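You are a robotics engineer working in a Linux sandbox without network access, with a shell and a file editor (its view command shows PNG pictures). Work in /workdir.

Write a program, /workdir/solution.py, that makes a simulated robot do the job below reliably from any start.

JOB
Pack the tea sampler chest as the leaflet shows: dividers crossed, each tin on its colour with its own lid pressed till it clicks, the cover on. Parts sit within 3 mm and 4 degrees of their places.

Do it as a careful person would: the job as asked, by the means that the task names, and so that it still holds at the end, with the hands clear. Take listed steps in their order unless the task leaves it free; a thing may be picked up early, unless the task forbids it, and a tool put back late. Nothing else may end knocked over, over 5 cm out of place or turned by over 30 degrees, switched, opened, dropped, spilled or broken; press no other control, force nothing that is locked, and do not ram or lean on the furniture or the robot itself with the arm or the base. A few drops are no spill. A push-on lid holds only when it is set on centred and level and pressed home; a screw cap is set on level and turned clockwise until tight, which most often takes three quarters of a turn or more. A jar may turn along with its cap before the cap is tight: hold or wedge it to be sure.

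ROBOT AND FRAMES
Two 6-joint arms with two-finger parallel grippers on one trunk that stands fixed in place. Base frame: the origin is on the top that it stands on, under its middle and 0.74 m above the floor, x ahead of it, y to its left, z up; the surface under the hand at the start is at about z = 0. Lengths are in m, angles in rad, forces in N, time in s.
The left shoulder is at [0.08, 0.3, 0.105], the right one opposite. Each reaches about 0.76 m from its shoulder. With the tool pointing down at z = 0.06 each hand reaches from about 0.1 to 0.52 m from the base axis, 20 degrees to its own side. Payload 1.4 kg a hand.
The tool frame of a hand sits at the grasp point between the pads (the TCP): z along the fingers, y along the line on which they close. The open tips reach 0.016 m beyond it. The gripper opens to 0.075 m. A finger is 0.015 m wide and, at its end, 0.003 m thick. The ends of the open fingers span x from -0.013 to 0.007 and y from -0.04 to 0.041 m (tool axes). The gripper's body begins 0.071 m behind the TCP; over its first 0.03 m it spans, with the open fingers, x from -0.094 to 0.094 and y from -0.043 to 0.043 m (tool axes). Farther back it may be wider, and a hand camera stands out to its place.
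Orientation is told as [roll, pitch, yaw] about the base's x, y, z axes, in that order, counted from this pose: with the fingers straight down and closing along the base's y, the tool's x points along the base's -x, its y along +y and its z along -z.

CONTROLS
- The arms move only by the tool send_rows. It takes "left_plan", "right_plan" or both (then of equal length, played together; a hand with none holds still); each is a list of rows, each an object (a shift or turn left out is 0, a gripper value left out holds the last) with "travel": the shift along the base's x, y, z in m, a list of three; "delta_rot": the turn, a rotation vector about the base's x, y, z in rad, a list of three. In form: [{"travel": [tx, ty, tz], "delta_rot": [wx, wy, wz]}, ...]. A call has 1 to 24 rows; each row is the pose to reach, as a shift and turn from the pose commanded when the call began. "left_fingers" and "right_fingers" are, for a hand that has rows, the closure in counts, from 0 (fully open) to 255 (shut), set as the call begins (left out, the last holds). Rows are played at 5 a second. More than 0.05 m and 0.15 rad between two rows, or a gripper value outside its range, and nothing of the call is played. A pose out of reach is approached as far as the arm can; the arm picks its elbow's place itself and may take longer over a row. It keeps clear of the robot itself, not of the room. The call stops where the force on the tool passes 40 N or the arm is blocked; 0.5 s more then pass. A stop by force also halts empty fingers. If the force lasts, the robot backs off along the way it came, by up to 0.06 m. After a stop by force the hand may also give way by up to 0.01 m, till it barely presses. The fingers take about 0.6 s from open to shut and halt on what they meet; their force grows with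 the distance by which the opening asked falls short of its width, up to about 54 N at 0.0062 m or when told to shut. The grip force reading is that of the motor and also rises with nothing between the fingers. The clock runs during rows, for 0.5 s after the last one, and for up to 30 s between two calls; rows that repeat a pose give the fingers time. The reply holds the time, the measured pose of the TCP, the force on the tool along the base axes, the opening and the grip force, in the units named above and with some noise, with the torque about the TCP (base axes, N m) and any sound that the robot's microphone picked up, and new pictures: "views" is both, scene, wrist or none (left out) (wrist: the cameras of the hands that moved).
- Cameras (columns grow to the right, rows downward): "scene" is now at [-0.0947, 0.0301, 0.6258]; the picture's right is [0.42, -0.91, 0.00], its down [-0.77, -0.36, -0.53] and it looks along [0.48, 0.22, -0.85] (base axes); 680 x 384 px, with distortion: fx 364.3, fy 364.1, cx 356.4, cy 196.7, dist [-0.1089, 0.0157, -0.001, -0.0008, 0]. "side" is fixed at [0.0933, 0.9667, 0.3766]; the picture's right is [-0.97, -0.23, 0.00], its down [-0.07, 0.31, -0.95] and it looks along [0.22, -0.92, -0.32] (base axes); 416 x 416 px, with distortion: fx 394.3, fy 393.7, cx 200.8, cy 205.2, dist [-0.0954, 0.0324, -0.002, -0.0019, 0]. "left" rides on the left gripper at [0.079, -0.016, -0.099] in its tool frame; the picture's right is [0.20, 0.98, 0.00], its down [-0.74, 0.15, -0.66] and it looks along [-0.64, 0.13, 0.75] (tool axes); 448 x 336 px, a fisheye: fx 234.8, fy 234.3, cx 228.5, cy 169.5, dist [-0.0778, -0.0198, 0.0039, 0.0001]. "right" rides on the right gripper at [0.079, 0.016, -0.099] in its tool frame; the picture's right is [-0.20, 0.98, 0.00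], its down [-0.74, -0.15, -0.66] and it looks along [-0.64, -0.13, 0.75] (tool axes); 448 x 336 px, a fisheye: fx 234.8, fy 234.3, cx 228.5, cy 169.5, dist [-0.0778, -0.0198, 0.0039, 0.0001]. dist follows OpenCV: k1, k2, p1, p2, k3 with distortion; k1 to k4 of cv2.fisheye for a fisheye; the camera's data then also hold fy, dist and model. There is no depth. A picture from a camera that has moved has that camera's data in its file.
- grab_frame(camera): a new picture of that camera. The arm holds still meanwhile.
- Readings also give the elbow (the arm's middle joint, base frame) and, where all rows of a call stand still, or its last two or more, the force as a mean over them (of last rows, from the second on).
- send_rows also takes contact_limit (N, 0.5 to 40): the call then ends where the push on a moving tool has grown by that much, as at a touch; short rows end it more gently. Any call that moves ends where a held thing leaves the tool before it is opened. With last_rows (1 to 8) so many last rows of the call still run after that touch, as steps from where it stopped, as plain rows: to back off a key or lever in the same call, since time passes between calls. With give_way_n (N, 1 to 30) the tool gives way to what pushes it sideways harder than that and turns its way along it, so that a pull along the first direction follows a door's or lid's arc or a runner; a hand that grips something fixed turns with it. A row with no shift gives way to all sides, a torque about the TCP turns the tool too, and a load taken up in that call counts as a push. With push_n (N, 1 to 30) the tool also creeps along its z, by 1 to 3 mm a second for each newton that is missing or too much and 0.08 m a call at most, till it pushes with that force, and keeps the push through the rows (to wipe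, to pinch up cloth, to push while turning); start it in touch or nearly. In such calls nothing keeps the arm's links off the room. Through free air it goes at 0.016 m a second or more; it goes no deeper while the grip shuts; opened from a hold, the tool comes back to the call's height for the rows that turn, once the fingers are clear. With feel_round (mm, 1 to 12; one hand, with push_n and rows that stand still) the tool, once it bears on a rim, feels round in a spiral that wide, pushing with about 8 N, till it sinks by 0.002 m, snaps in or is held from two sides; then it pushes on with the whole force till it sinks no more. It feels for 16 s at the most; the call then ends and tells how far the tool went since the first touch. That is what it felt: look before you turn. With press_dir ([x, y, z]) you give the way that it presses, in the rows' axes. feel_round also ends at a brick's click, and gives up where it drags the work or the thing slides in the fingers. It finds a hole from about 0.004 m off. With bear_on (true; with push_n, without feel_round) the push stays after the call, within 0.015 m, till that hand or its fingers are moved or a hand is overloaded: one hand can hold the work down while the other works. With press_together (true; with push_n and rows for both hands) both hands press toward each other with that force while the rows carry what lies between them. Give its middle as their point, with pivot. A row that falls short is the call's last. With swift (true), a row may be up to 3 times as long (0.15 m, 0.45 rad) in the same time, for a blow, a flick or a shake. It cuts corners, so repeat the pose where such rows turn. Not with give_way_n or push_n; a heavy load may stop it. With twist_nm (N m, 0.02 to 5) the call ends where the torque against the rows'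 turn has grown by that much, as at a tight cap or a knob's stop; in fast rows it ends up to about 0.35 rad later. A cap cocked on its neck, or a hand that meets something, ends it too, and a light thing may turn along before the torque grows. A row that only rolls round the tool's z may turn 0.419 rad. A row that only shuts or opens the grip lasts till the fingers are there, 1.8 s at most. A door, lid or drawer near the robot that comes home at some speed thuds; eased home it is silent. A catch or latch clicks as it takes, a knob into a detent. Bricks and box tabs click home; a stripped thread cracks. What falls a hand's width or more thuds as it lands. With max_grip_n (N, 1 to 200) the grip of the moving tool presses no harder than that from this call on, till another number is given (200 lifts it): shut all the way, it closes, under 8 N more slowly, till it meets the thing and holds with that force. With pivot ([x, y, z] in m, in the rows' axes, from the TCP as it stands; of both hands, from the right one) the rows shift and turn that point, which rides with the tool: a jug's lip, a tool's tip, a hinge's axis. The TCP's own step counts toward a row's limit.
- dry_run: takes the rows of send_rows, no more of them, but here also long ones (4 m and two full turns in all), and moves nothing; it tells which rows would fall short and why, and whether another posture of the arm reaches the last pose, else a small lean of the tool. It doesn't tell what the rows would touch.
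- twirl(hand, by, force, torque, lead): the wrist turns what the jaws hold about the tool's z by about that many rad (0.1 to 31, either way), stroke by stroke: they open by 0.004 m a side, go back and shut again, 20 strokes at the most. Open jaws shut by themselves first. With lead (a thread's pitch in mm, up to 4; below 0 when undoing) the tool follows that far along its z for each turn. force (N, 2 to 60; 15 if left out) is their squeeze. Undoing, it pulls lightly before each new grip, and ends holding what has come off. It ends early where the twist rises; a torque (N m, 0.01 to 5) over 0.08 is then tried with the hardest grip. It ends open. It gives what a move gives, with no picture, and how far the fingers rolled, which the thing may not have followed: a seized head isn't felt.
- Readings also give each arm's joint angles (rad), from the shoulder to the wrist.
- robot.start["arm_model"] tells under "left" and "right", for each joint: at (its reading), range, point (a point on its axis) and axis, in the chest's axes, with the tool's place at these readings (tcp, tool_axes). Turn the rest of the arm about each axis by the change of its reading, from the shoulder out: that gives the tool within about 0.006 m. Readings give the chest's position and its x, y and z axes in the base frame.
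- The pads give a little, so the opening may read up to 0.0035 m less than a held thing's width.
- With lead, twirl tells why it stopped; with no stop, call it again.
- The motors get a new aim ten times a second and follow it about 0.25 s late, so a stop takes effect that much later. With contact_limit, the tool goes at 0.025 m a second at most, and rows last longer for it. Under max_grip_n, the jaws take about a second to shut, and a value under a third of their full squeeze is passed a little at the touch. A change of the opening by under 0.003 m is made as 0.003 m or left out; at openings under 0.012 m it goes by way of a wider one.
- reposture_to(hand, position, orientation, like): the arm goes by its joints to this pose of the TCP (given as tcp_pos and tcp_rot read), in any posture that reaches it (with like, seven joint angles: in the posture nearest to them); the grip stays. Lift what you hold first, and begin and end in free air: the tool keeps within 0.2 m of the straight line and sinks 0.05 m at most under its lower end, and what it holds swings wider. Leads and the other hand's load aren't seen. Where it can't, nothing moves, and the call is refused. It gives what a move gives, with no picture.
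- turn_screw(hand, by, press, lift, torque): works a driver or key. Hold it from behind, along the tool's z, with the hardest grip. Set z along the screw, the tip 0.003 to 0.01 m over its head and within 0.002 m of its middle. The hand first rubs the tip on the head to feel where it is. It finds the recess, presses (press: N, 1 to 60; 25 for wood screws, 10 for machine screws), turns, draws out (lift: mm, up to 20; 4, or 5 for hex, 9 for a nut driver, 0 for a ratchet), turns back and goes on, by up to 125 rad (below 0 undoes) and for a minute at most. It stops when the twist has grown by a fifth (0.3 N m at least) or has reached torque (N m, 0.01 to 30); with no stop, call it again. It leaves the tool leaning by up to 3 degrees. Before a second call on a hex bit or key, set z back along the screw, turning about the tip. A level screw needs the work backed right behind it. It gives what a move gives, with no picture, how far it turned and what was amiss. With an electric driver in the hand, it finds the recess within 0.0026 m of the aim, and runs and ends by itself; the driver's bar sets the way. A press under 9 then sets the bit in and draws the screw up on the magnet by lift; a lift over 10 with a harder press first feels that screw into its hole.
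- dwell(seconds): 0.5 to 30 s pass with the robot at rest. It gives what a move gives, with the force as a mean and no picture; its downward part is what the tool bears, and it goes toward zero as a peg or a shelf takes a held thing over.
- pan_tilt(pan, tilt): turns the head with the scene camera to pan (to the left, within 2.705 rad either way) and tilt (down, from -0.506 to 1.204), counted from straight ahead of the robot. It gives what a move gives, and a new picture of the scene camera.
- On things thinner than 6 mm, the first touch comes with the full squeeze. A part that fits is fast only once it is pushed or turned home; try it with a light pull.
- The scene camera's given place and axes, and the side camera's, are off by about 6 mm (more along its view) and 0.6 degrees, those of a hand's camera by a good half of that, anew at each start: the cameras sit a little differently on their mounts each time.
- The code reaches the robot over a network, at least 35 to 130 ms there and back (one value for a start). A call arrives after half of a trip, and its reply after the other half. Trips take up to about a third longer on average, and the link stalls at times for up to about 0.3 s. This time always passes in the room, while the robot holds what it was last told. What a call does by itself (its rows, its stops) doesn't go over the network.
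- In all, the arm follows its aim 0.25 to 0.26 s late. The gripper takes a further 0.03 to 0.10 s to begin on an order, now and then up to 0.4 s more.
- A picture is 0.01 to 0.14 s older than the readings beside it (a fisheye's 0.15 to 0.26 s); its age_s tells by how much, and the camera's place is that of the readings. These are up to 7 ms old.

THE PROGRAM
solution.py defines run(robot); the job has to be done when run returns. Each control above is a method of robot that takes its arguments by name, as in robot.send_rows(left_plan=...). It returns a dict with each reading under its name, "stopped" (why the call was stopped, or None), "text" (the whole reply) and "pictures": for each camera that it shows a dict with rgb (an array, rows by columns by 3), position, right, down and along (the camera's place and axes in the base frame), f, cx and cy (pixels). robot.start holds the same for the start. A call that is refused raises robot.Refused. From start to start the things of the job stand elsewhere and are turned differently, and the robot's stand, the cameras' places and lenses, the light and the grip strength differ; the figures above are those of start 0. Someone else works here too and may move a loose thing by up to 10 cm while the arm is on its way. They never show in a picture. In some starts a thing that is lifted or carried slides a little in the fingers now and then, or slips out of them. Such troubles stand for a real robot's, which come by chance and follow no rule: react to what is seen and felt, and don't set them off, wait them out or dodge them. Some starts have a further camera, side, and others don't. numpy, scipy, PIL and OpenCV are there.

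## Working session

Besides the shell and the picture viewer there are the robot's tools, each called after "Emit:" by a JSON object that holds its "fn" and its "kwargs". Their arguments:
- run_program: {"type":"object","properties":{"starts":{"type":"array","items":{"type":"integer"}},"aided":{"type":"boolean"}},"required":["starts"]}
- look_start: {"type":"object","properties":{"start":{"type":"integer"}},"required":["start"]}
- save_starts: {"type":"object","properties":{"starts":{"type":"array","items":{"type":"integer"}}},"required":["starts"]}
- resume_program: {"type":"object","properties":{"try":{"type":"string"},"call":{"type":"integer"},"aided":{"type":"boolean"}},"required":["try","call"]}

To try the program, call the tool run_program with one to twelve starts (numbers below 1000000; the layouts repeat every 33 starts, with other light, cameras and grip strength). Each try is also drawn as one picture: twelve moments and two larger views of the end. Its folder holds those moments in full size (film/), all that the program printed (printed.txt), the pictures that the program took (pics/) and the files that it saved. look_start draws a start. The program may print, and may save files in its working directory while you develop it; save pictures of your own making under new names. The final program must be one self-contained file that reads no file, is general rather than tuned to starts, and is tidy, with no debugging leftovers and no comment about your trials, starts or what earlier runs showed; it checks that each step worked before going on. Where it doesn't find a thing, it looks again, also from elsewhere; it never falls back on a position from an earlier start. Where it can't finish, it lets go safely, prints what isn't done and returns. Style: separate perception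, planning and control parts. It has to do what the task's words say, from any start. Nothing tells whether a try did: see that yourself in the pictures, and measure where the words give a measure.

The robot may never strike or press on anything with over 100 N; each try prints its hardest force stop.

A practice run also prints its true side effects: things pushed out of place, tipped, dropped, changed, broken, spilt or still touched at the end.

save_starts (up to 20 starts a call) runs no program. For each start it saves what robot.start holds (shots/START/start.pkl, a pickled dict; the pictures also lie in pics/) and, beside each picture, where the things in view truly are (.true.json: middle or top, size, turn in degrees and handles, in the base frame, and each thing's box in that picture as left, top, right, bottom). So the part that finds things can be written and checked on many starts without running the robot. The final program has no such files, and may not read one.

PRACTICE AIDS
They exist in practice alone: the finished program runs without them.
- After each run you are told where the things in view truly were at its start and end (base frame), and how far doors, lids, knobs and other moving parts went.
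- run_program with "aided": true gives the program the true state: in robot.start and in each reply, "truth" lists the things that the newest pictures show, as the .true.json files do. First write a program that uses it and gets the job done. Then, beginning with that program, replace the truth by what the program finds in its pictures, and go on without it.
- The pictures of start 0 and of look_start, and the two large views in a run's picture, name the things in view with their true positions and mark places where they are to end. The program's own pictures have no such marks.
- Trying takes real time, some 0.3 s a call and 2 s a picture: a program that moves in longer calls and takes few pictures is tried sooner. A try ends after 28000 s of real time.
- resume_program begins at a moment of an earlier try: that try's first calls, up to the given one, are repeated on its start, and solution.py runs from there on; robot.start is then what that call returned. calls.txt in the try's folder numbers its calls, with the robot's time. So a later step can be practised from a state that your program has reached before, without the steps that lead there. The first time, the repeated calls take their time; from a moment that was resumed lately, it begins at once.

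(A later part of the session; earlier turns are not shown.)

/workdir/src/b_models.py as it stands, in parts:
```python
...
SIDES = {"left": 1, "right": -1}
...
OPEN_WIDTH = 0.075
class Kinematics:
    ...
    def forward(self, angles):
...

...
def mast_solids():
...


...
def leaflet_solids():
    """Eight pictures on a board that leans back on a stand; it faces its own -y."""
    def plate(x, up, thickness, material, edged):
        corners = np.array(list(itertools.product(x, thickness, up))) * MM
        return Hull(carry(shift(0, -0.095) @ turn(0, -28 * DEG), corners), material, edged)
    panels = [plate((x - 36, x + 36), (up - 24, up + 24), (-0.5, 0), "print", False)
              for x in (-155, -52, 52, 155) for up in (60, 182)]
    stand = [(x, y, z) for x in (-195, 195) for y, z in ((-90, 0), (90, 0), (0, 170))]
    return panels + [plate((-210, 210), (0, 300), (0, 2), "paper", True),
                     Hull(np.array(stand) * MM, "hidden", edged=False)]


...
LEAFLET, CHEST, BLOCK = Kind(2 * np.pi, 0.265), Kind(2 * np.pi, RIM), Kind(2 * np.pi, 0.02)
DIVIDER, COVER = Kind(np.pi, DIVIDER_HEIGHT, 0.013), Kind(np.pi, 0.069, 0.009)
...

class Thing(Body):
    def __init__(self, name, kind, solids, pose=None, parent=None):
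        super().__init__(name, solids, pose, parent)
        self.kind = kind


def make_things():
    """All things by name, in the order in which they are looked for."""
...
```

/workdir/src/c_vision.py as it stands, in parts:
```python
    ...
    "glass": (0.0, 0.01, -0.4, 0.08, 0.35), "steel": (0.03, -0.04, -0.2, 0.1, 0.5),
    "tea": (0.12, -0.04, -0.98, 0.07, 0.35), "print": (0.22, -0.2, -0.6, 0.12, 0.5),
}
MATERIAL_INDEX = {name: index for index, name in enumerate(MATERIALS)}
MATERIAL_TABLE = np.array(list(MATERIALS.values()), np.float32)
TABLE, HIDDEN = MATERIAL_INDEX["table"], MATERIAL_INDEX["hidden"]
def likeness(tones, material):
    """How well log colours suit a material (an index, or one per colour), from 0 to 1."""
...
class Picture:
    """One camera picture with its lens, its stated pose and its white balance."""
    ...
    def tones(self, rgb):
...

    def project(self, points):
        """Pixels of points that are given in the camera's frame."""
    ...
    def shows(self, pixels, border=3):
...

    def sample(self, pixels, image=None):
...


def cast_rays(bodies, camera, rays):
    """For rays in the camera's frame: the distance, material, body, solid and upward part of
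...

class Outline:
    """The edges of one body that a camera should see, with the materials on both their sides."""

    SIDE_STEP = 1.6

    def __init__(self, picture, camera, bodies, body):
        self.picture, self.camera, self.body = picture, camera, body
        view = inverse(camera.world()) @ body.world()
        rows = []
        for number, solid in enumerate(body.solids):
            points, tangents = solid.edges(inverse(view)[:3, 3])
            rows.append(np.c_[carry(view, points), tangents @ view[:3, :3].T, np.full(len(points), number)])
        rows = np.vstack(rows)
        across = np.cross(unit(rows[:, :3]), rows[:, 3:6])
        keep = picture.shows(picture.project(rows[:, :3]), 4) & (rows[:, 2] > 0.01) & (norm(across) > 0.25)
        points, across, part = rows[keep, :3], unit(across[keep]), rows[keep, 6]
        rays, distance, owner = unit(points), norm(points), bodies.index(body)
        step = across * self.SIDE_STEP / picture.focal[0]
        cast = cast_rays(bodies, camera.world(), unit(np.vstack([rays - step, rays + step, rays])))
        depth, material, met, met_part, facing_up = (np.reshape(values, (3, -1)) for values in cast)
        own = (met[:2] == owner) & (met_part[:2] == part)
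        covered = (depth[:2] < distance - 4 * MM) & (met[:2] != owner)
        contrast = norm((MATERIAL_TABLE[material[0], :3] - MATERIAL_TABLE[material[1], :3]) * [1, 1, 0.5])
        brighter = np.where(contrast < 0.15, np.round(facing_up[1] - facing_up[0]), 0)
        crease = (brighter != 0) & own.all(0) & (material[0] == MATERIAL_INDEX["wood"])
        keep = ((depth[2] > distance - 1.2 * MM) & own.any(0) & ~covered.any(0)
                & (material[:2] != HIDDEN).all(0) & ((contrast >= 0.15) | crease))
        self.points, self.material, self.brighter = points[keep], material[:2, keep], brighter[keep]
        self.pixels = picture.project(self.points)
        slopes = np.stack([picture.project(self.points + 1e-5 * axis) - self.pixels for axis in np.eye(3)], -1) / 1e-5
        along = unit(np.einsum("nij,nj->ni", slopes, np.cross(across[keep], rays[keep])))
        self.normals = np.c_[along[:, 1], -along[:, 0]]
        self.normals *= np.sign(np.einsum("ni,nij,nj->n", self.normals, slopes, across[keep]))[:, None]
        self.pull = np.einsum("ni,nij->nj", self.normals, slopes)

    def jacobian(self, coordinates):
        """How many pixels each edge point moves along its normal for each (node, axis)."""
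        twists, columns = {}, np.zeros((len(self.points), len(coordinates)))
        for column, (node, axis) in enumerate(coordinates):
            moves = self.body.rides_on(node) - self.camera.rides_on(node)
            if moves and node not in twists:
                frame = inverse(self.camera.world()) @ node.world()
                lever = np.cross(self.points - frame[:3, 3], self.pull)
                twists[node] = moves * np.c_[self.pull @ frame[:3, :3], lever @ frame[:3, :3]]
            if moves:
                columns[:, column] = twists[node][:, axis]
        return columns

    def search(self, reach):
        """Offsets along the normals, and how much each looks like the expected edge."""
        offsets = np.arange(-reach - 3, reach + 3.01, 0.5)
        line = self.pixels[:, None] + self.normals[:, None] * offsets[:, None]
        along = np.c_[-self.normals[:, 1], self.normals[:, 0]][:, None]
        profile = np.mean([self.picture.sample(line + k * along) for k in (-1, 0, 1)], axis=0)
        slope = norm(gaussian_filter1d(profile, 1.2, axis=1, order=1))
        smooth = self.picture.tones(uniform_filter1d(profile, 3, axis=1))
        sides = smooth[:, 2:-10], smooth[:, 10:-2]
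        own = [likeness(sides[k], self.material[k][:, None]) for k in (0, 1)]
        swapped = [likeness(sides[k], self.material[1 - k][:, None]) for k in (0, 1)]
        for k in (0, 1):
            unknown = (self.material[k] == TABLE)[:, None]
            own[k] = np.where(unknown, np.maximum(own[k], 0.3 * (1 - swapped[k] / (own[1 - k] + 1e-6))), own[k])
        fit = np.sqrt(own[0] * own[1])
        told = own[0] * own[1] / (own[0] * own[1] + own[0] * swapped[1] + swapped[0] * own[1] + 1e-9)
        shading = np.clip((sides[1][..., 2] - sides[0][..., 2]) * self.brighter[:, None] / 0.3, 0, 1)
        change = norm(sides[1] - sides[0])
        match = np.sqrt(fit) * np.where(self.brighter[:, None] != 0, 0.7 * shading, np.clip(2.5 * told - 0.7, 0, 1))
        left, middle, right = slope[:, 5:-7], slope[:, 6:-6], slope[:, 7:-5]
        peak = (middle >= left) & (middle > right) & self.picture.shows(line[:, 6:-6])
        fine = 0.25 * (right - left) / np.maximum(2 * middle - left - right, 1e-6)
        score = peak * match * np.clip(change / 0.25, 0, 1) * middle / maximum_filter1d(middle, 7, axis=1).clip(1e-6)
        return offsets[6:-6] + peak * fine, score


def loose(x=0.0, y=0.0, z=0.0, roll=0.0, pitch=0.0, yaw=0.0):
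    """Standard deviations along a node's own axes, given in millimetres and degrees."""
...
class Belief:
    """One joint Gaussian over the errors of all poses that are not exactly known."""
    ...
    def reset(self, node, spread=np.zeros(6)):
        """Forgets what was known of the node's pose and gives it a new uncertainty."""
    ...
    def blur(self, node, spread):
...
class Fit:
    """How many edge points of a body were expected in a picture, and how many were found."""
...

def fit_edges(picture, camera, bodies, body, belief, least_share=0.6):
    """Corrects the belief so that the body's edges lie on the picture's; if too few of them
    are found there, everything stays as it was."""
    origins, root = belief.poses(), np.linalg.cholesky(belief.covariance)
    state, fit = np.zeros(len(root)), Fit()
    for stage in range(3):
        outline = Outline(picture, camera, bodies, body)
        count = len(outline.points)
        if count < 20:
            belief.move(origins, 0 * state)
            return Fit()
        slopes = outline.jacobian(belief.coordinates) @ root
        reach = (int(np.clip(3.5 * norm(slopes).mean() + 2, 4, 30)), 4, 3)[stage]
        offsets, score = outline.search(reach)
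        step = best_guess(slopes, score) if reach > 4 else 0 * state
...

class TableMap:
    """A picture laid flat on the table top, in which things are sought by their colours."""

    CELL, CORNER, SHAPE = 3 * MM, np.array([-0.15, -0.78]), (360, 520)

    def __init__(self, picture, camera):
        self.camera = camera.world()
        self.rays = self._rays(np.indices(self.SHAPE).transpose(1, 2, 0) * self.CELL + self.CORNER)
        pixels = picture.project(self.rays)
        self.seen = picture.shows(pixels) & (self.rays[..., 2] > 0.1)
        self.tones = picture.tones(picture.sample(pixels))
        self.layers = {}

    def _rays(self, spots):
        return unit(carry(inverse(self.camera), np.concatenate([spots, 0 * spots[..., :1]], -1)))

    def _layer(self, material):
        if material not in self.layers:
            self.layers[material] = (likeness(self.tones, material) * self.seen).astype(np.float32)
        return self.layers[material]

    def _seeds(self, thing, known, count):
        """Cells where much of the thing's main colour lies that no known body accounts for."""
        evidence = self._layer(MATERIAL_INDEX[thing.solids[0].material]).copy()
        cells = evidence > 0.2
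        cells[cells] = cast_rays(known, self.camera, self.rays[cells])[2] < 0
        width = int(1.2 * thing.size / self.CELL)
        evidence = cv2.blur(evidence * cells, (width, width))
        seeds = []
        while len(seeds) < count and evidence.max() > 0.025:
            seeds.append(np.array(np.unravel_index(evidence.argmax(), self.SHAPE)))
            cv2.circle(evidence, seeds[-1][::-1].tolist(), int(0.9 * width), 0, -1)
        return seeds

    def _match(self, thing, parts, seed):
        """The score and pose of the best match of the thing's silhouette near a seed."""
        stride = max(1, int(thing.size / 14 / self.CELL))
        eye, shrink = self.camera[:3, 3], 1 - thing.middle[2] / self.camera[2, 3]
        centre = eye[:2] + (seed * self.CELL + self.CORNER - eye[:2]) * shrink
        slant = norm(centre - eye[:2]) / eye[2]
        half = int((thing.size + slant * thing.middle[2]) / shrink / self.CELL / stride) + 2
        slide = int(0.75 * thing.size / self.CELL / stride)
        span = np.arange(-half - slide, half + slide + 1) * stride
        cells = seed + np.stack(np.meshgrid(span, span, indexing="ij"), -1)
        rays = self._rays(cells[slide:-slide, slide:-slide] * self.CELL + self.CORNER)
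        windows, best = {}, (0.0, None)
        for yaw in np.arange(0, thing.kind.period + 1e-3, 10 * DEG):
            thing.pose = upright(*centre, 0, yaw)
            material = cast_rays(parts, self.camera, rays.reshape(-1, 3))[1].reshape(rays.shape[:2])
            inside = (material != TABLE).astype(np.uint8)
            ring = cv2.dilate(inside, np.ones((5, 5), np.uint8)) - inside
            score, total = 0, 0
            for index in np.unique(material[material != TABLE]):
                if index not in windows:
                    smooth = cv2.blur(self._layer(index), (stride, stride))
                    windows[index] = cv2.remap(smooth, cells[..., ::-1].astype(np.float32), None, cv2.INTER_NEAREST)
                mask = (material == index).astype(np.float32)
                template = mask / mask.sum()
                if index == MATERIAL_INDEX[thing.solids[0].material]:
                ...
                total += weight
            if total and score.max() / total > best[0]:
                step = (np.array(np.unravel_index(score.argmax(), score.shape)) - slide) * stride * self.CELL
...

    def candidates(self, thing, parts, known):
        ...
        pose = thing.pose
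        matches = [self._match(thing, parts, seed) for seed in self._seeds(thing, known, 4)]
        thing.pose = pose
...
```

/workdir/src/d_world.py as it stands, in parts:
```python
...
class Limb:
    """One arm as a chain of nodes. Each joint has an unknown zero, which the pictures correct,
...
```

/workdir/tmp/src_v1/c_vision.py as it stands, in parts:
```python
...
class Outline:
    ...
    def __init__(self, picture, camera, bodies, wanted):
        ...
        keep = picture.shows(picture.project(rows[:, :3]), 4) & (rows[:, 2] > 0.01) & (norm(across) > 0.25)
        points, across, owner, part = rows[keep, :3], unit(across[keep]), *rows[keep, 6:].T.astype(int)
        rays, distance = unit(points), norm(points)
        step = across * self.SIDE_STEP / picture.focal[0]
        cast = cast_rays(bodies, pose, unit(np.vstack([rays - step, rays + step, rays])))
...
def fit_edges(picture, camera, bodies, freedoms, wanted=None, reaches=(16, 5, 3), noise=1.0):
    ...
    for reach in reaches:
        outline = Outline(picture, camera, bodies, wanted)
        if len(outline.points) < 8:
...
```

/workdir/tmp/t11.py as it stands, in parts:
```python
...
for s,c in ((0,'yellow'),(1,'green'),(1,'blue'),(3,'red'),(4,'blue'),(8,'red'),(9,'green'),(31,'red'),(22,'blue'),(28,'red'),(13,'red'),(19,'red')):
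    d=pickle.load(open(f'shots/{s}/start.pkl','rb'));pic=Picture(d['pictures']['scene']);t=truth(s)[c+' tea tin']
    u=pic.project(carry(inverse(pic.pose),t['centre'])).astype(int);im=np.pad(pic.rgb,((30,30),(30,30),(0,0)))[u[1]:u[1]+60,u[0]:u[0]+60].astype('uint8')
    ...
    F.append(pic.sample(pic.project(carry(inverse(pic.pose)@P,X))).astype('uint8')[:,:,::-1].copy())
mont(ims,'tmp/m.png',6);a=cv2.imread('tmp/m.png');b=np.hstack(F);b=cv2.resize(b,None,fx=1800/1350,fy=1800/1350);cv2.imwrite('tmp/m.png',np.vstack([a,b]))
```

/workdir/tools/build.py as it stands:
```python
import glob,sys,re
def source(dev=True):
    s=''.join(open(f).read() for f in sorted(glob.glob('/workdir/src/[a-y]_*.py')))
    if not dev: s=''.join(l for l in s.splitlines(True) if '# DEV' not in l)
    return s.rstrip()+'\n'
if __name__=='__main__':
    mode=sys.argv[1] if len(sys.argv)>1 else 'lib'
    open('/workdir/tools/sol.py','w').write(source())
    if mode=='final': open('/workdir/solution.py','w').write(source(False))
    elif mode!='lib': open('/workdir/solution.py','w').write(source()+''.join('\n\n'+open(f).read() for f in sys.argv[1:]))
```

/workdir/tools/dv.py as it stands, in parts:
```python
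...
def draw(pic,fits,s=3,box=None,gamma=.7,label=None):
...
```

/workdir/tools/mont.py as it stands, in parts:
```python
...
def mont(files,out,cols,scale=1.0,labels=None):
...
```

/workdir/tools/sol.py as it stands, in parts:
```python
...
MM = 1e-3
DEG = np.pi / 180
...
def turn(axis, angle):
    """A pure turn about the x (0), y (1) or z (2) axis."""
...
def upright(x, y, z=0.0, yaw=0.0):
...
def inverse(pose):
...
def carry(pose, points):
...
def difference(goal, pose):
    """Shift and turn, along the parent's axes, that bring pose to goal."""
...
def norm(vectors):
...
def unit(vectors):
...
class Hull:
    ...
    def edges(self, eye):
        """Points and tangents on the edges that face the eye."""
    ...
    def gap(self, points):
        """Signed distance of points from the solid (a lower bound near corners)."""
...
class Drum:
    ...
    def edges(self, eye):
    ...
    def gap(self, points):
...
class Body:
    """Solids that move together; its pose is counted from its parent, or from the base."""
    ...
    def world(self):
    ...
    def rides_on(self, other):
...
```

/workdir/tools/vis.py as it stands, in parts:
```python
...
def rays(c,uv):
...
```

```bash
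cd /workdir && python3 - <<'E'
s=open('src/c_vision.py').read()
s=s.replace('"print": (0.22, -0.2, -0.6, 0.12, 0.5)','"print": (0.26, -0.23, -0.65, 0.07, 0.6)')
a=s.index('            inside = (material != TABLE)');b=s.index('            if total and score.max()')
s=s[:a]+'''            near = cv2.dilate((material != TABLE).astype(np.uint8), np.ones((5, 5), np.uint8)) > 0
            score, total = 0, 0
            for index in np.unique(material[material != TABLE]):
                if index not in windows:
                    smooth = cv2.blur(self._layer(index), (stride, stride))
                    windows[index] = cv2.remap(smooth, cells[..., ::-1].astype(np.float32), None, cv2.INTER_NEAREST)
                mask, unlike = material == index, near & (likeness(MATERIAL_TABLE[:, :3], index) < 0.3)[material]
                template = mask / mask.sum() - unlike / max(unlike.sum(), 1)
                weight = mask.sum() ** 0.4
                score = score + weight * cv2.matchTemplate(windows[index], template.astype(np.float32), cv2.TM_CCORR)
                total += weight
'''+s[b:]
s=s.replace('self._seeds(thing, known, 4)','self._seeds(thing, known, 5)')
open('src/c_vision.py','w').write(s)
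E
python3 tmp/t10.py 0 1 3 4 5 7 8 9 10 20 22 31 | sed 's/| red lid.*//'
```

```text
0 3.2s chest: 0.61(23/-4) 0.58(19/-4) | cover: 0.35(72/-3) 0.20(215/6) | block: 0.12(494/-13) 0.11(433/-43) | leaflet: 0.60(121/142) 0.57(119/121) | red tin: 0.66(12/0) 0.25(141/0) | yellow tin: 0.34(15/0) 0.23(377/0) | green tin: 0.66(14/0) 0.18(253/0) | blue tin: 0.57(12/0) 0.20(208/0) 
1 2.9s chest: 0.61(7/1) 0.29(10/1) | cover: 0.63(9/0) 0.31(75/0) | block: 0.64(5/0) 0.50(12/0) | leaflet: 0.59(160/135) 0.53(256/-85) | red tin: 0.62(7/0) 0.17(329/0) | yellow tin: 0.66(6/0) 0.29(167/0) | green tin: 0.43(6/0) 0.26(338/0) | blue tin: 0.58(8/0) 0.28(446/0) 
3 3.0s chest: 0.60(4/0) 0.48(11/0) | cover: 0.64(1/0) 0.15(627/89) | block: 0.63(1/0) 0.13(653/150) | leaflet: 0.58(354/-129) 0.54(156/-129) | red tin: 0.27(346/0) 0.13(526/0) | yellow tin: 0.59(6/0) 0.11(540/0) | green tin: 0.63(7/0) 0.21(249/0) | blue tin: 0.60(8/0) 
4 2.5s chest: 0.61(7/-4) 0.58(9/-4) | cover: 0.61(6/0) 0.58(9/0) | block: 0.60(8/-2) 0.52(3/-2) | leaflet: 0.56(306/153) 0.49(243/-117) | red tin: 0.66(7/0) 0.15(401/0) | yellow tin: 0.69(7/0) 0.15(166/0) | green tin: 0.63(6/0) 0.29(363/0) | blue tin: 0.26(391/0) 0.26(394/0) 
5 3.1s chest: 0.65(8/-2) 0.64(8/-2) | cover: 0.61(12/-2) 0.28(79/-82) | block: 0.68(7/0) 0.64(12/0) | leaflet: 0.61(304/127) 0.60(263/117) | red tin: 0.65(5/0) 0.22(149/0) | yellow tin: 0.63(9/0) 0.14(301/0) | green tin: 0.68(5/0) 0.17(60/0) | blue tin: 0.60(4/0) 0.12(261/0) 
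7 3.0s chest: 0.59(5/-4) 0.56(11/-4) | cover: 0.35(85/0) 0.34(84/0) | block: 0.17(177/114) 0.13(420/23) | leaflet: 0.59(75/117) 0.58(33/126) | red tin: 0.64(15/0) 0.54(15/0) | yellow tin: 0.59(5/0) 0.13(277/0) | green tin: 0.69(13/0) 0.22(109/0) | blue tin: 0.64(13/0) 0.25(294/0) 
8 3.2s chest: 0.61(21/-1) 0.29(28/-1) | cover: 0.51(22/0) 0.49(22/0) | block: 0.46(18/0) 0.43(15/0) | leaflet: 0.70(369/-90) 0.57(275/129) | red tin: 0.27(438/0) 0.25(435/0) | yellow tin: 0.30(8/0) 0.18(141/0) | green tin: 0.52(18/0) 0.19(382/0) | blue tin: 0.70(16/0) 0.28(555/0) 
9 3.2s chest: 0.62(2/-4) 0.45(9/-4) | cover: 0.60(2/2) 0.29(80/-88) | block: 0.54(2/-6) 0.49(6/-6) | leaflet: 0.65(155/137) 0.58(174/137) | red tin: 0.61(2/0) 0.21(140/0) | yellow tin: 0.65(0/0) 0.29(155/0) | green tin: 0.23(89/0) 0.21(89/0) | blue tin: 0.66(1/0) 0.25(325/0) 
10 2.9s chest: 0.62(13/0) 0.61(7/0) | cover: 0.25(84/4) 0.24(84/4) | block: 0.28(36/-8) 0.19(205/91) | leaflet: 0.58(100/-78) 0.55(149/142) | red tin: 0.65(8/0) 0.27(186/0) | yellow tin: 0.60(6/0) 0.20(318/0) | green tin: 0.68(6/0) 0.16(339/0) | blue tin: 0.64(7/0) 0.25(284/0) 
20 2.6s chest: 0.45(4/-4) 0.43(8/-4) | cover: 0.53(7/-1) 0.50(4/-1) | block: 0.28(7/4) 0.28(7/4) | leaflet:  | red tin: 0.21(259/0) 0.21(258/0) | yellow tin: 0.62(5/0) 0.13(247/0) | green tin: 0.55(3/0) 0.22(217/0) | blue tin: 0.63(2/0) 0.30(13/0) 
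22 3.4s chest: 0.59(19/2) 0.58(17/2) | cover:  | block: 0.11(541/40) 0.11(685/20) | leaflet: 0.51(291/-96) 0.51(204/122) | red tin: 0.66(11/0) 0.24(387/0) | yellow tin: 0.62(14/0) 0.14(508/0) | green tin: 0.65(19/0) 0.36(16/0) | blue tin: 0.24(397/0) 0.20(388/0) 
31 2.8s chest: 0.66(10/-1) 0.66(8/-1) | cover: 0.64(17/-1) 0.62(14/-1) | block: 0.35(4/-9) 0.13(475/10) | leaflet: 0.53(263/152) 0.52(208/121) | red tin: 0.24(349/0) 0.21(346/0) | yellow tin: 0.62(8/0) 0.27(207/0) | green tin: 0.65(2/0) 0.29(250/0) | blue tin: 0.26(330/0) 0.23(325/0) 
```

```bash
cd /workdir && python3 - <<'E'
s=open('src/c_vision.py').read()
s=s.replace('''            material = cast_rays(parts, self.camera, rays.reshape(-1, 3))[1].reshape(rays.shape[:2])
''','''            material = cast_rays(parts, self.camera, rays.reshape(-1, 3))[1].reshape(rays.shape[:2])
            if (material == HIDDEN).sum() > 0.2 * (material != TABLE).sum():
                continue
            material[material == HIDDEN] = TABLE
''')
open('src/c_vision.py','w').write(s)
E
python3 tmp/t10.py 0 1 3 4 5 7 8 9 10 20 22 31 | sed 's/| red lid.*//; s/chest.*leaflet/leaflet/'
```

```text
0 3.1s leaflet: 0.19(229/-47) 0.17(333/-58) | red tin: 0.66(12/0) 0.25(141/0) | yellow tin: 0.34(15/0) 0.23(377/0) | green tin: 0.66(14/0) 0.18(253/0) | blue tin: 0.57(12/0) 0.20(208/0) 
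1 3.0s leaflet: 0.17(193/-35) 0.13(25/-4) | red tin: 0.62(7/0) 0.17(329/0) | yellow tin: 0.66(6/0) 0.29(167/0) | green tin: 0.43(6/0) 0.26(338/0) | blue tin: 0.58(8/0) 0.28(446/0) 
3 3.0s leaflet: 0.16(300/40) 0.13(18/0) | red tin: 0.27(346/0) 0.13(526/0) | yellow tin: 0.59(6/0) 0.11(540/0) | green tin: 0.63(7/0) 0.21(249/0) | blue tin: 0.60(8/0) 
4 2.5s leaflet: 0.16(376/33) 0.12(325/33) | red tin: 0.66(7/0) 0.15(401/0) | yellow tin: 0.69(7/0) 0.15(166/0) | green tin: 0.63(6/0) 0.29(363/0) | blue tin: 0.26(391/0) 0.26(394/0) 
5 2.8s leaflet: 0.19(325/-72) 0.18(440/108) | red tin: 0.65(5/0) 0.22(149/0) | yellow tin: 0.63(9/0) 0.14(301/0) | green tin: 0.68(5/0) 0.17(60/0) | blue tin: 0.60(4/0) 0.12(261/0) 
7 2.7s leaflet: 0.14(249/-73) 0.14(330/117) | red tin: 0.64(15/0) 0.54(15/0) | yellow tin: 0.59(5/0) 0.13(277/0) | green tin: 0.69(13/0) 0.22(109/0) | blue tin: 0.64(13/0) 0.25(294/0) 
8 2.8s leaflet: 0.19(293/-11) | red tin: 0.27(438/0) 0.25(435/0) | yellow tin: 0.30(8/0) 0.18(141/0) | green tin: 0.52(18/0) 0.19(382/0) | blue tin: 0.70(16/0) 0.28(555/0) 
9 2.8s leaflet: 0.19(339/-43) 0.12(9/-3) | red tin: 0.61(2/0) 0.21(140/0) | yellow tin: 0.65(0/0) 0.29(155/0) | green tin: 0.23(89/0) 0.21(89/0) | blue tin: 0.66(1/0) 0.25(325/0) 
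10 2.6s leaflet: 0.17(235/112) 0.10(34/112) | red tin: 0.65(8/0) 0.27(186/0) | yellow tin: 0.60(6/0) 0.20(318/0) | green tin: 0.68(6/0) 0.16(339/0) | blue tin: 0.64(7/0) 0.25(284/0) 
20 2.4s leaflet:  | red tin: 0.21(259/0) 0.21(258/0) | yellow tin: 0.62(5/0) 0.13(247/0) | green tin: 0.55(3/0) 0.22(217/0) | blue tin: 0.63(2/0) 0.30(13/0) 
22 2.9s leaflet: 0.13(42/2) 0.12(207/-37) | red tin: 0.66(11/0) 0.24(387/0) | yellow tin: 0.62(14/0) 0.14(508/0) | green tin: 0.65(19/0) 0.36(16/0) | blue tin: 0.24(397/0) 0.20(388/0) 
31 2.6s leaflet: 0.13(358/102) 0.13(318/-48) | red tin: 0.24(349/0) 0.21(346/0) | yellow tin: 0.62(8/0) 0.27(207/0) | green tin: 0.65(2/0) 0.29(250/0) | blue tin: 0.26(330/0) 0.23(325/0) 
```

```bash
cd /workdir && python3 - <<'E'
s=open('src/c_vision.py').read()
a=s.index('class TableMap:')
s=s[:a]+'''class TableMap:
    """A picture laid flat on the table top, in which things are sought by their colours."""

    CELL, CORNER, SHAPE = 3 * MM, np.array([-0.15, -0.81]), (480, 540)

    def __init__(self, picture, camera):
        self.camera = camera.world()
        self.rays = self._rays(np.indices(self.SHAPE).transpose(1, 2, 0))
        pixels = picture.project(self.rays)
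        self.seen = picture.shows(pixels) & (self.rays[..., 2] > 0.1)
        self.tones = picture.tones(picture.sample(pixels))
        self.layers = {}

    def _rays(self, cells):
        spots = cells * self.CELL + self.CORNER
        return unit(carry(inverse(self.camera), np.concatenate([spots, 0 * spots[..., :1]], -1)))

    def _layer(self, material, width=1):
        if (material, width) not in self.layers:
            layer = (likeness(self.tones, material) * self.seen).astype(np.float32)
            self.layers[material, width] = cv2.blur(layer, (width, width))
        return self.layers[material, width]

    def _seeds(self, thing, known, count):
        """Cells where much of the thing's main colour lies that no known body accounts for."""
        evidence = self._layer(MATERIAL_INDEX[thing.solids[0].material])
        cells = evidence > 0.2
        cells[cells] = cast_rays(known, self.camera, self.rays[cells])[2] < 0
        width = int(1.2 * thing.size / self.CELL)
        evidence = cv2.blur(evidence * cells, (width, width))
        seeds = []
        while len(seeds) < count and evidence.max() > 0.012:
            seeds.append(np.array(np.unravel_index(evidence.argmax(), self.SHAPE)))
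            cv2.circle(evidence, seeds[-1][::-1].tolist(), int(0.9 * width), 0, -1)
        return seeds

    def _match(self, thing, parts, seed):
        """The score and pose of the best match of the thing's colours near a seed."""
        generator = np.random.default_rng(0)
        stride = max(1, int(thing.size / 16 / self.CELL))
        eye, shrink = self.camera[:3, 3], 1 - thing.middle[2] / self.camera[2, 3]
        centre = eye[:2] + (seed * self.CELL + self.CORNER - eye[:2]) * shrink
        half = int((thing.size + norm(centre - eye[:2]) / eye[2] * thing.middle[2]) / shrink / self.CELL / stride) + 2
        cells = seed + (np.indices((2 * half + 1,) * 2).reshape(2, -1).T - half) * stride
        rays, slides = self._rays(cells), (np.indices((25, 25)).reshape(2, -1).T - 12) * stride
        best = 0.0, None
        for yaw in np.arange(0, thing.kind.period + 1e-3, 10 * DEG):
            thing.pose = upright(*centre, 0, yaw)
            depth, material = cast_rays(parts, self.camera, rays)[:2]
            shown = (material != TABLE) & (material != HIDDEN)
            if shown.sum() <= 4 * (material == HIDDEN).sum():
                continue
            near = cv2.dilate(shown.reshape(2 * half + 1, -1).astype(np.uint8), np.ones((5, 5), np.uint8)).ravel() > 0
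            gain = np.where(shown, eye[2] / -(rays @ self.camera[2, :3] * depth), 1 / shrink)
            score, total = 0, 0
            for index in np.unique(material[shown]):
                unlike = near & (likeness(MATERIAL_TABLE[:, :3], index) < 0.3)[material]
                weight = (material == index).sum() ** 0.4
                total += weight
                for sign, mask in ((1, material == index), (-1, unlike)):
                    chosen = generator.permutation(np.flatnonzero(mask))[:70]
                    if len(chosen):
                        spots = (cells[chosen] + slides[:, None] * gain[chosen, None]).astype(np.float32)
                        values = cv2.remap(self._layer(index, stride), spots[..., 1], spots[..., 0], cv2.INTER_NEAREST)
                        score = score + sign * weight * values.mean(1)
            if score.max() / total > best[0]:
                best = score.max() / total, upright(*(centre + slides[score.argmax()] * self.CELL), 0, yaw)
        return best

    def candidates(self, thing, parts, known):
        """Likely poses of a thing, with the parts that ride on it, the best first."""
        pose = thing.pose
        matches = [self._match(thing, parts, seed) for seed in self._seeds(thing, known, 3 if thing.kind.period else 6)]
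        thing.pose = pose
        return sorted((match for match in matches if match[0] > 0.1), key=lambda match: -match[0])


'''
open('src/c_vision.py','w').write(s)
E
python3 tmp/t10.py 0 1 3 4 5 7 8 9 10 20 22 31 | sed 's/| red lid.*//'
```

```text
0 2.2s chest: 0.59(20/-4) 0.53(26/-4) | cover: 0.36(69/-3) 0.24(224/86) | block: 0.15(439/-3) 0.15(470/-22) | leaflet: 0.26(211/-18) 0.21(21/1) | red tin: 0.64(13/0) 0.23(24/0) | yellow tin: 0.47(12/0) 0.23(377/0) | green tin: 0.66(12/0) 0.66(12/0) | blue tin: 0.64(13/0) 0.19(215/0) 
1 2.1s chest: 0.62(6/1) 0.21(30/31) | cover: 0.59(8/0) 0.32(77/0) | block: 0.64(4/0) 0.47(27/-10) | leaflet: 0.26(27/4) 0.26(187/85) | red tin: 0.66(6/0) 0.21(337/0) | yellow tin: 0.66(6/0) 0.38(19/0) | green tin: 0.54(6/0) 0.26(338/0) | blue tin: 0.57(6/0) 0.30(445/0) 
3 2.1s chest: 0.60(4/0) 0.17(545/-20) | cover: 0.62(3/89) 0.11(513/89) | block: 0.65(4/0) 0.16(650/160) | leaflet: 0.38(0/0) 0.33(7/-9) | red tin: 0.56(5/0) 0.28(346/0) | yellow tin: 0.56(6/0) 0.41(13/0) | green tin: 0.59(6/0) 0.25(252/0) | blue tin: 0.58(7/0) 0.51(15/0) 
4 2.1s chest: 0.61(6/-4) 0.21(54/-74) | cover: 0.58(6/-90) 0.29(117/9) | block: 0.60(8/-2) 0.49(8/-2) | leaflet: 0.19(315/-6) 0.16(288/33) | red tin: 0.68(7/0) 0.18(402/0) | yellow tin: 0.68(7/0) 0.46(2/0) | green tin: 0.63(7/0) 0.29(365/0) | blue tin: 0.25(392/0) 0.24(391/0) 
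5 2.1s chest: 0.67(9/-2) 0.20(597/-52) | cover: 0.61(9/-2) 0.13(190/-42) | block: 0.66(9/0) 0.47(33/0) | leaflet: 0.35(26/-2) 0.35(13/-2) | red tin: 0.63(3/0) 0.45(13/0) | yellow tin: 0.62(8/0) 0.60(8/0) | green tin: 0.67(4/0) 0.19(92/0) | blue tin: 0.56(4/0) 0.39(11/0) 
7 2.1s chest: 0.59(6/-4) 0.49(14/-4) | cover: 0.37(84/0) 0.21(258/78) | block: 0.17(418/23) 0.14(628/-46) | leaflet: 0.20(135/-63) 0.17(345/86) | red tin: 0.65(14/0) 0.63(13/0) | yellow tin: 0.55(3/0) 0.15(260/0) | green tin: 0.68(11/0) 0.23(108/0) | blue tin: 0.68(12/0) 0.25(293/0) 
8 2.1s chest: 0.63(22/-1) 0.14(663/-21) | cover: 0.49(17/0) 0.21(57/-20) | block: 0.46(20/-9) 0.42(26/-9) | leaflet: 0.26(30/-1) 0.24(47/-1) | red tin: 0.28(438/0) 0.26(434/0) | yellow tin: 0.60(17/0) 0.47(12/0) | green tin: 0.50(19/0) 0.23(383/0) | blue tin: 0.68(17/0) 0.25(557/0) 
9 2.0s chest: 0.62(2/-4) 0.18(725/65) | cover: 0.55(4/-88) 0.29(83/2) | block: 0.54(2/-6) 0.42(19/3) | leaflet: 0.41(15/-3) 0.40(9/-3) | red tin: 0.61(1/0) 0.33(12/0) | yellow tin: 0.60(1/0) 0.45(7/0) | green tin: 0.24(88/0) 0.23(92/0) | blue tin: 0.67(1/0) 0.55(5/0) 
10 2.2s chest: 0.63(10/0) 0.63(12/0) | cover: 0.27(185/45) 0.23(18/-4) | block: 0.20(222/91) | leaflet: 0.20(208/-8) 0.17(95/-18) | red tin: 0.63(7/0) 0.25(183/0) | yellow tin: 0.60(7/0) 0.21(315/0) | green tin: 0.67(6/0) 0.17(340/0) | blue tin: 0.61(5/0) 0.24(283/0) 
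20 2.0s chest: 0.45(5/-4) 0.17(273/155) | cover: 0.54(7/-1) 0.52(10/88) | block: 0.28(7/-4) 0.24(16/-175) | leaflet: 0.23(188/70) | red tin: 0.22(257/0) 0.21(258/0) | yellow tin: 0.60(5/0) 0.14(253/0) | green tin: 0.53(2/0) 0.23(227/0) | blue tin: 0.62(3/0) 0.38(8/0) 
22 2.3s chest: 0.59(19/2) 0.58(17/2) | cover: 0.11(659/23) | block: 0.14(552/90) 0.12(461/50) | leaflet: 0.24(26/-7) 0.23(37/-7) | red tin: 0.65(12/0) 0.22(395/0) | yellow tin: 0.60(12/0) 0.51(14/0) | green tin: 0.64(17/0) 0.49(16/0) | blue tin: 0.23(396/0) 0.22(399/0) 
31 2.2s chest: 0.69(10/-1) 0.67(10/-1) | cover: 0.65(13/-1) 0.17(275/77) | block: 0.36(20/-18) 0.18(480/0) | leaflet: 0.21(261/-8) 0.20(366/-28) | red tin: 0.23(349/0) 0.22(350/0) | yellow tin: 0.61(6/0) 0.42(203/0) | green tin: 0.63(1/0) 0.29(254/0) | blue tin: 0.37(5/0) 0.26(329/0) 
```

```bash
cd /workdir && python3 - <<'E'
import sys; sys.path.insert(0,'tools')
from dv import *
ims=[]
for s in (20,24,26,22,10,0):
    d=pickle.load(open(f'shots/{s}/start.pkl','rb'));pic=Picture(d['pictures']['scene']);im=draw(pic,[],1.3,gamma=.8)
    for x in np.arange(0,1.01,.2):
        for y in np.arange(-.8,.81,.2):
            p=carry(inverse(pic.pose),[x,y,0]);u=(pic.project(p)*1.3).astype(int)
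            if p[2]>.1 and abs(p[0]/p[2])<1.3: cv2.circle(im,u.tolist(),2,(0,0,255),-1);cv2.putText(im,'%.1f,%.1f'%(x,y),u.tolist(),0,.33,(255,0,0))
    ims.append(im)
mont(ims,'tmp/m.png',2,1,['20','24','26','22','10','0'])
E
```

```text
(no output)
```

View /workdir/tmp/m.png

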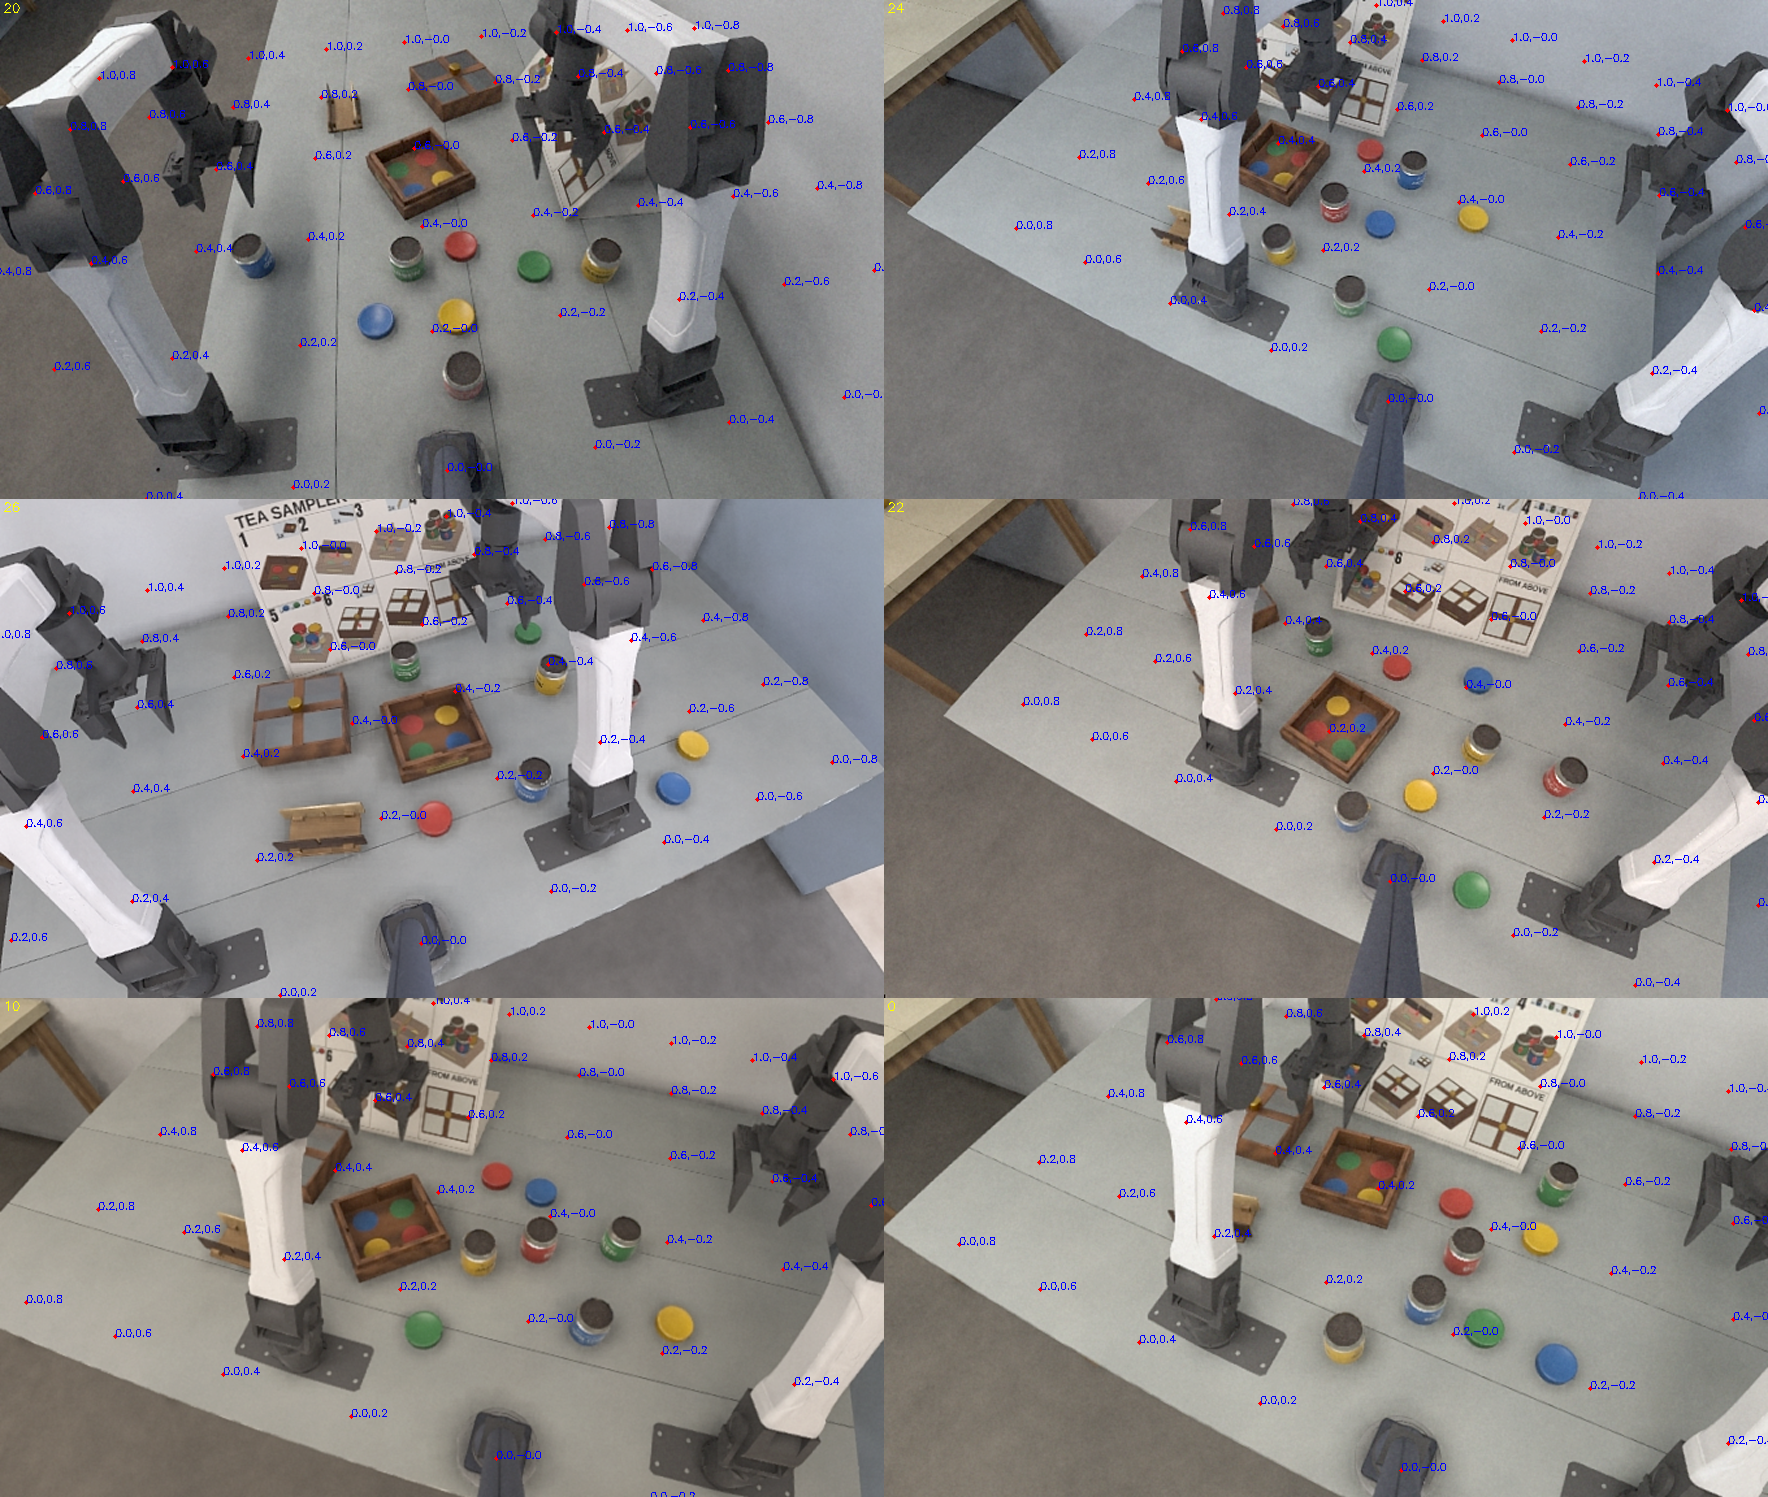

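```bash
cd /workdir && python3 - <<'E'
s=open('src/c_vision.py').read()
a=s.index('class Outline:');b=s.index('        across = np.cross(unit(rows')
s=s[:a]+'''class Outline:
    """The edges of some bodies that a camera should see, with the materials on both their sides."""

    SIDE_STEP = 1.6

    def __init__(self, picture, camera, bodies, wanted):
        self.picture, self.camera, self.bodies = picture, camera, bodies
        rows = []
        for body in wanted:
            view = inverse(camera.world()) @ body.world()
            for number, solid in enumerate(body.solids):
                points, tangents = solid.edges(inverse(view)[:3, 3])
                rows.append(np.c_[carry(view, points), tangents @ view[:3, :3].T,
                                  np.tile([bodies.index(body), number], (len(points), 1))])
        rows = np.vstack(rows)
'''+s[b:]
s=s.replace('''        points, across, part = rows[keep, :3], unit(across[keep]), rows[keep, 6]
        rays, distance, owner = unit(points), norm(points), bodies.index(body)
''','''        points, across, owner, part = rows[keep, :3], unit(across[keep]), *rows[keep, 6:].T.astype(int)
        rays, distance = unit(points), norm(points)
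''').replace('''        self.points, self.material, self.brighter = points[keep], material[:2, keep], brighter[keep]
''','''        self.points, self.owner = points[keep], owner[keep]
        self.material, self.brighter = material[:2, keep], brighter[keep]
''')
a=s.index('        twists, columns = {}');b=s.index('    def search(self, reach):')
s=s[:a]+'''        twists, eye = {}, inverse(self.camera.world())
        for node in {node for node, _ in coordinates}:
            moves = np.array([body.rides_on(node) for body in self.bodies])[self.owner] * 1.0 - self.camera.rides_on(node)
            twists[node] = np.zeros((len(self.points), 6))
            if moves.any():
                frame = eye @ node.world()
                lever = np.cross(self.points - frame[:3, 3], self.pull)
                twists[node] = moves[:, None] * np.c_[self.pull @ frame[:3, :3], lever @ frame[:3, :3]]
        return np.stack([twists[node][:, axis] for node, axis in coordinates], 1)

'''+s[b:]
s=s.replace('def fit_edges(picture, camera, bodies, body, belief, least_share=0.6):\n    """Corrects the belief so that the body\'s edges lie on the picture\'s; if too few of them\n    are found there, everything stays as it was."""','def fit_edges(picture, camera, bodies, wanted, belief, least_share=0.6):\n    """Corrects the belief so that the edges of the wanted bodies lie on the picture\'s; if too\n    few of them are found there, everything stays as it was."""').replace('Outline(picture, camera, bodies, body)','Outline(picture, camera, bodies, wanted)')
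open('src/c_vision.py','w').write(s)
m=open('src/b_models.py').read()
m=m.replace('''class Thing(Body):
    def __init__(self, name, kind, solids, pose=None, parent=None):
        super().__init__(name, solids, pose, parent)
        self.kind = kind
''','''class Thing(Body):
    def __init__(self, name, kind, solids, pose=None, parent=None):
        super().__init__(name, solids, pose, parent)
        self.kind, self.known = kind, False
''')
open('src/b_models.py','w').write(m)
E
cat >> src/d_world.py <<'E'
@dataclass
class View:
    """A picture, the camera that took it, and how well each thing fitted."""
    picture: Picture
    camera: Body
    fits: dict = field(default_factory=dict)

    def confirms(self, thing):
        return self.fits.get(thing, Fit()).accepted

    def contradicts(self, thing):
        fit = self.fits.get(thing, Fit())
        return fit.expected >= 30 and not fit.accepted


class World:
    """All that is believed about the robot and the things, and how pictures correct it."""

    def __init__(self, reading):
        self.belief = Belief()
        self.limbs = {side: Limb(side, self.belief) for side in SIDES}
        self.mast = Body("mast", mast_solids())
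        self.head_camera = Body("head camera", (), None, Body("head"))
        self.belief.reset(self.head_camera, loose(6, 6, 10, 0.6, 0.6, 0.6))
        self.things = make_things()
        self.follow(reading)

    def follow(self, reading):
        for limb in self.limbs.values():
            limb.follow(reading)

    def known(self):
        return [thing for thing in self.things.values() if thing.known]

    def missing(self):
        return [thing for thing in self.things.values() if not thing.known and thing.parent is None]

    def bodies(self):
        return self.known() + [self.mast] + [body for limb in self.limbs.values() for body in limb.bodies()]

    def load(self, thing):
        """The thing and all that rides on it."""
        return [other for other in self.things.values() if other.rides_on(thing)]

    def put(self, thing, parent, pose, spread):
        """Gives a thing a new parent and pose, with the uncertainty that its kind allows."""
        thing.parent, thing.pose, thing.known = parent, pose, True
        self.belief.reset(thing, spread * [1, 1, 1, 1, 1, thing.kind.period > 0])

    def observe(self, name, shot):
        """Fits all that is known to a picture, the most telling things first."""
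        view = View(Picture(shot), self.limbs[name].camera if name in SIDES else self.head_camera)
        bodies, eye = self.bodies(), view.picture.pose[:3, 3]
        if name not in SIDES:
            self.head_camera.parent.pose = view.picture.pose
            self.belief.blur(self.head_camera, loose(0.5, 0.5, 0.5, 0.05, 0.05, 0.05))
        elif self.limbs[name].width > OPEN_WIDTH - MM:
            fit_edges(view.picture, view.camera, bodies, self.limbs[name].fingers, self.belief)
        things = [thing for thing in self.known() if thing.kind is not LEAFLET or name not in SIDES]
        things.sort(key=lambda thing: norm(thing.world()[:3, 3] - eye) / thing.size)
        for thing in things:
            self.belief.blur(thing, loose(0.3, 0.3, 0.1, 0.1, 0.1, 0.15))
            view.fits[thing] = fit_edges(view.picture, view.camera, bodies, [thing], self.belief)
        for thing in filter(view.contradicts, things):
            self.refit(view, thing, loose(3, 3, 2, 2, 2, 2))
        return view

    def refit(self, view, thing, spread):
        """Fits a thing again that may have shifted by so much."""
        before = self.belief.covariance
        self.belief.blur(thing, spread)
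        view.fits[thing] = fit_edges(view.picture, view.camera, self.bodies(), [thing], self.belief)
        if not view.confirms(thing):
            self.belief.covariance = before
        return view.confirms(thing)

    def search(self, view, things):
        """Looks all over a picture for things that stand on the table."""
        table = TableMap(view.picture, view.camera) if things else None
        for thing in things:
            parts = self.load(thing)
            others = [body for body in self.bodies() if body not in parts]
            pose = self._identify(view, table, thing, parts, others)
            if pose is not None:
                self.put(thing, None, pose, loose(10, 10, 0, 0, 0, 4))
                for part in parts:
                    if not part.known:
                        self.put(part, part.parent, part.pose, loose(2, 0.4, 0, 1, 0, 0.4))
                view.fits[thing] = fit_edges(view.picture, view.camera, self.bodies(), parts, self.belief, 0.4)

    def _identify(self, view, table, thing, parts, others):
        """The candidate pose whose edges fit best, if any fits."""
        before, best, least = thing.pose, None, 0.0
        for score, pose in table.candidates(thing, parts, others)[:3]:
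            for quarter in (0, 1) if thing.kind is COVER else (0,):
                thing.pose, trial = pose @ turn(2, quarter * np.pi / 2), Belief()
                scale = max(1.0, thing.size / 0.12)
                trial.reset(thing, loose(5 * scale, 5 * scale, 0, 0, 0, 6 * (thing.kind.period > 0)))
                fit = fit_edges(view.picture, view.camera, others + parts, parts, trial, 0.45)
                middle = carry(thing.pose, [thing.middle])
                free = all(other.gap(middle)[0] > 0.015 for other in others if other in self.things.values())
                merit = (score + 0.5) * fit.share * min(1.0, fit.found / 50)
                self.note = getattr(self, 'note', []) + [(thing.name, score, fit, merit, thing.pose, free)]  # DEV
                if fit.accepted and free and merit > max(least, 0.55):
                    best, least = thing.pose, merit
        thing.pose = before
        return best


E
cat > tmp/e4.py <<'E'
import pickle
def run(robot):
    W=World(robot.start);log=[robot.start]
    cmd={h:W.limbs[h].read_pose for h in SIDES};q={h:W.limbs[h].read for h in SIDES}
    def go(**goals):
        n=12;kw={}
        for h,g in goals.items():
            K=W.limbs[h].kinematics;P=[K.forward(q[h]+(np.array(g)-q[h])*min(k,n)/n) for k in range(1,n+3)]
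            kw[h+'_plan']=[{'travel':list(difference(p,cmd[h])[:3]),'delta_rot':list(difference(p,cmd[h])[3:])} for p in P];cmd[h]=P[-1];q[h]=np.array(g)
        r=robot.send_rows(**kw)
        if r['stopped'] or 'short' in r['text'] or 'reach' in r['text']: print(r['text'][:300])
    go(left=[0,-.15,.1,-.45,0,0],right=[0,-.75,.55,-.35,0,0])
    go(left=[1.3,-.15,.1,-.45,0,0])
    log.append(robot.pan_tilt(pan=.1,tilt=.98))
    go(right=[.6,-.3,.25,-.45,0,0])
    log.append(robot.pan_tilt(pan=-.45,tilt=1.1))
    pickle.dump(log,open('log.pkl','wb'))
E
python3 tools/build.py tmp/e4.py
```

```text
(no output)
```

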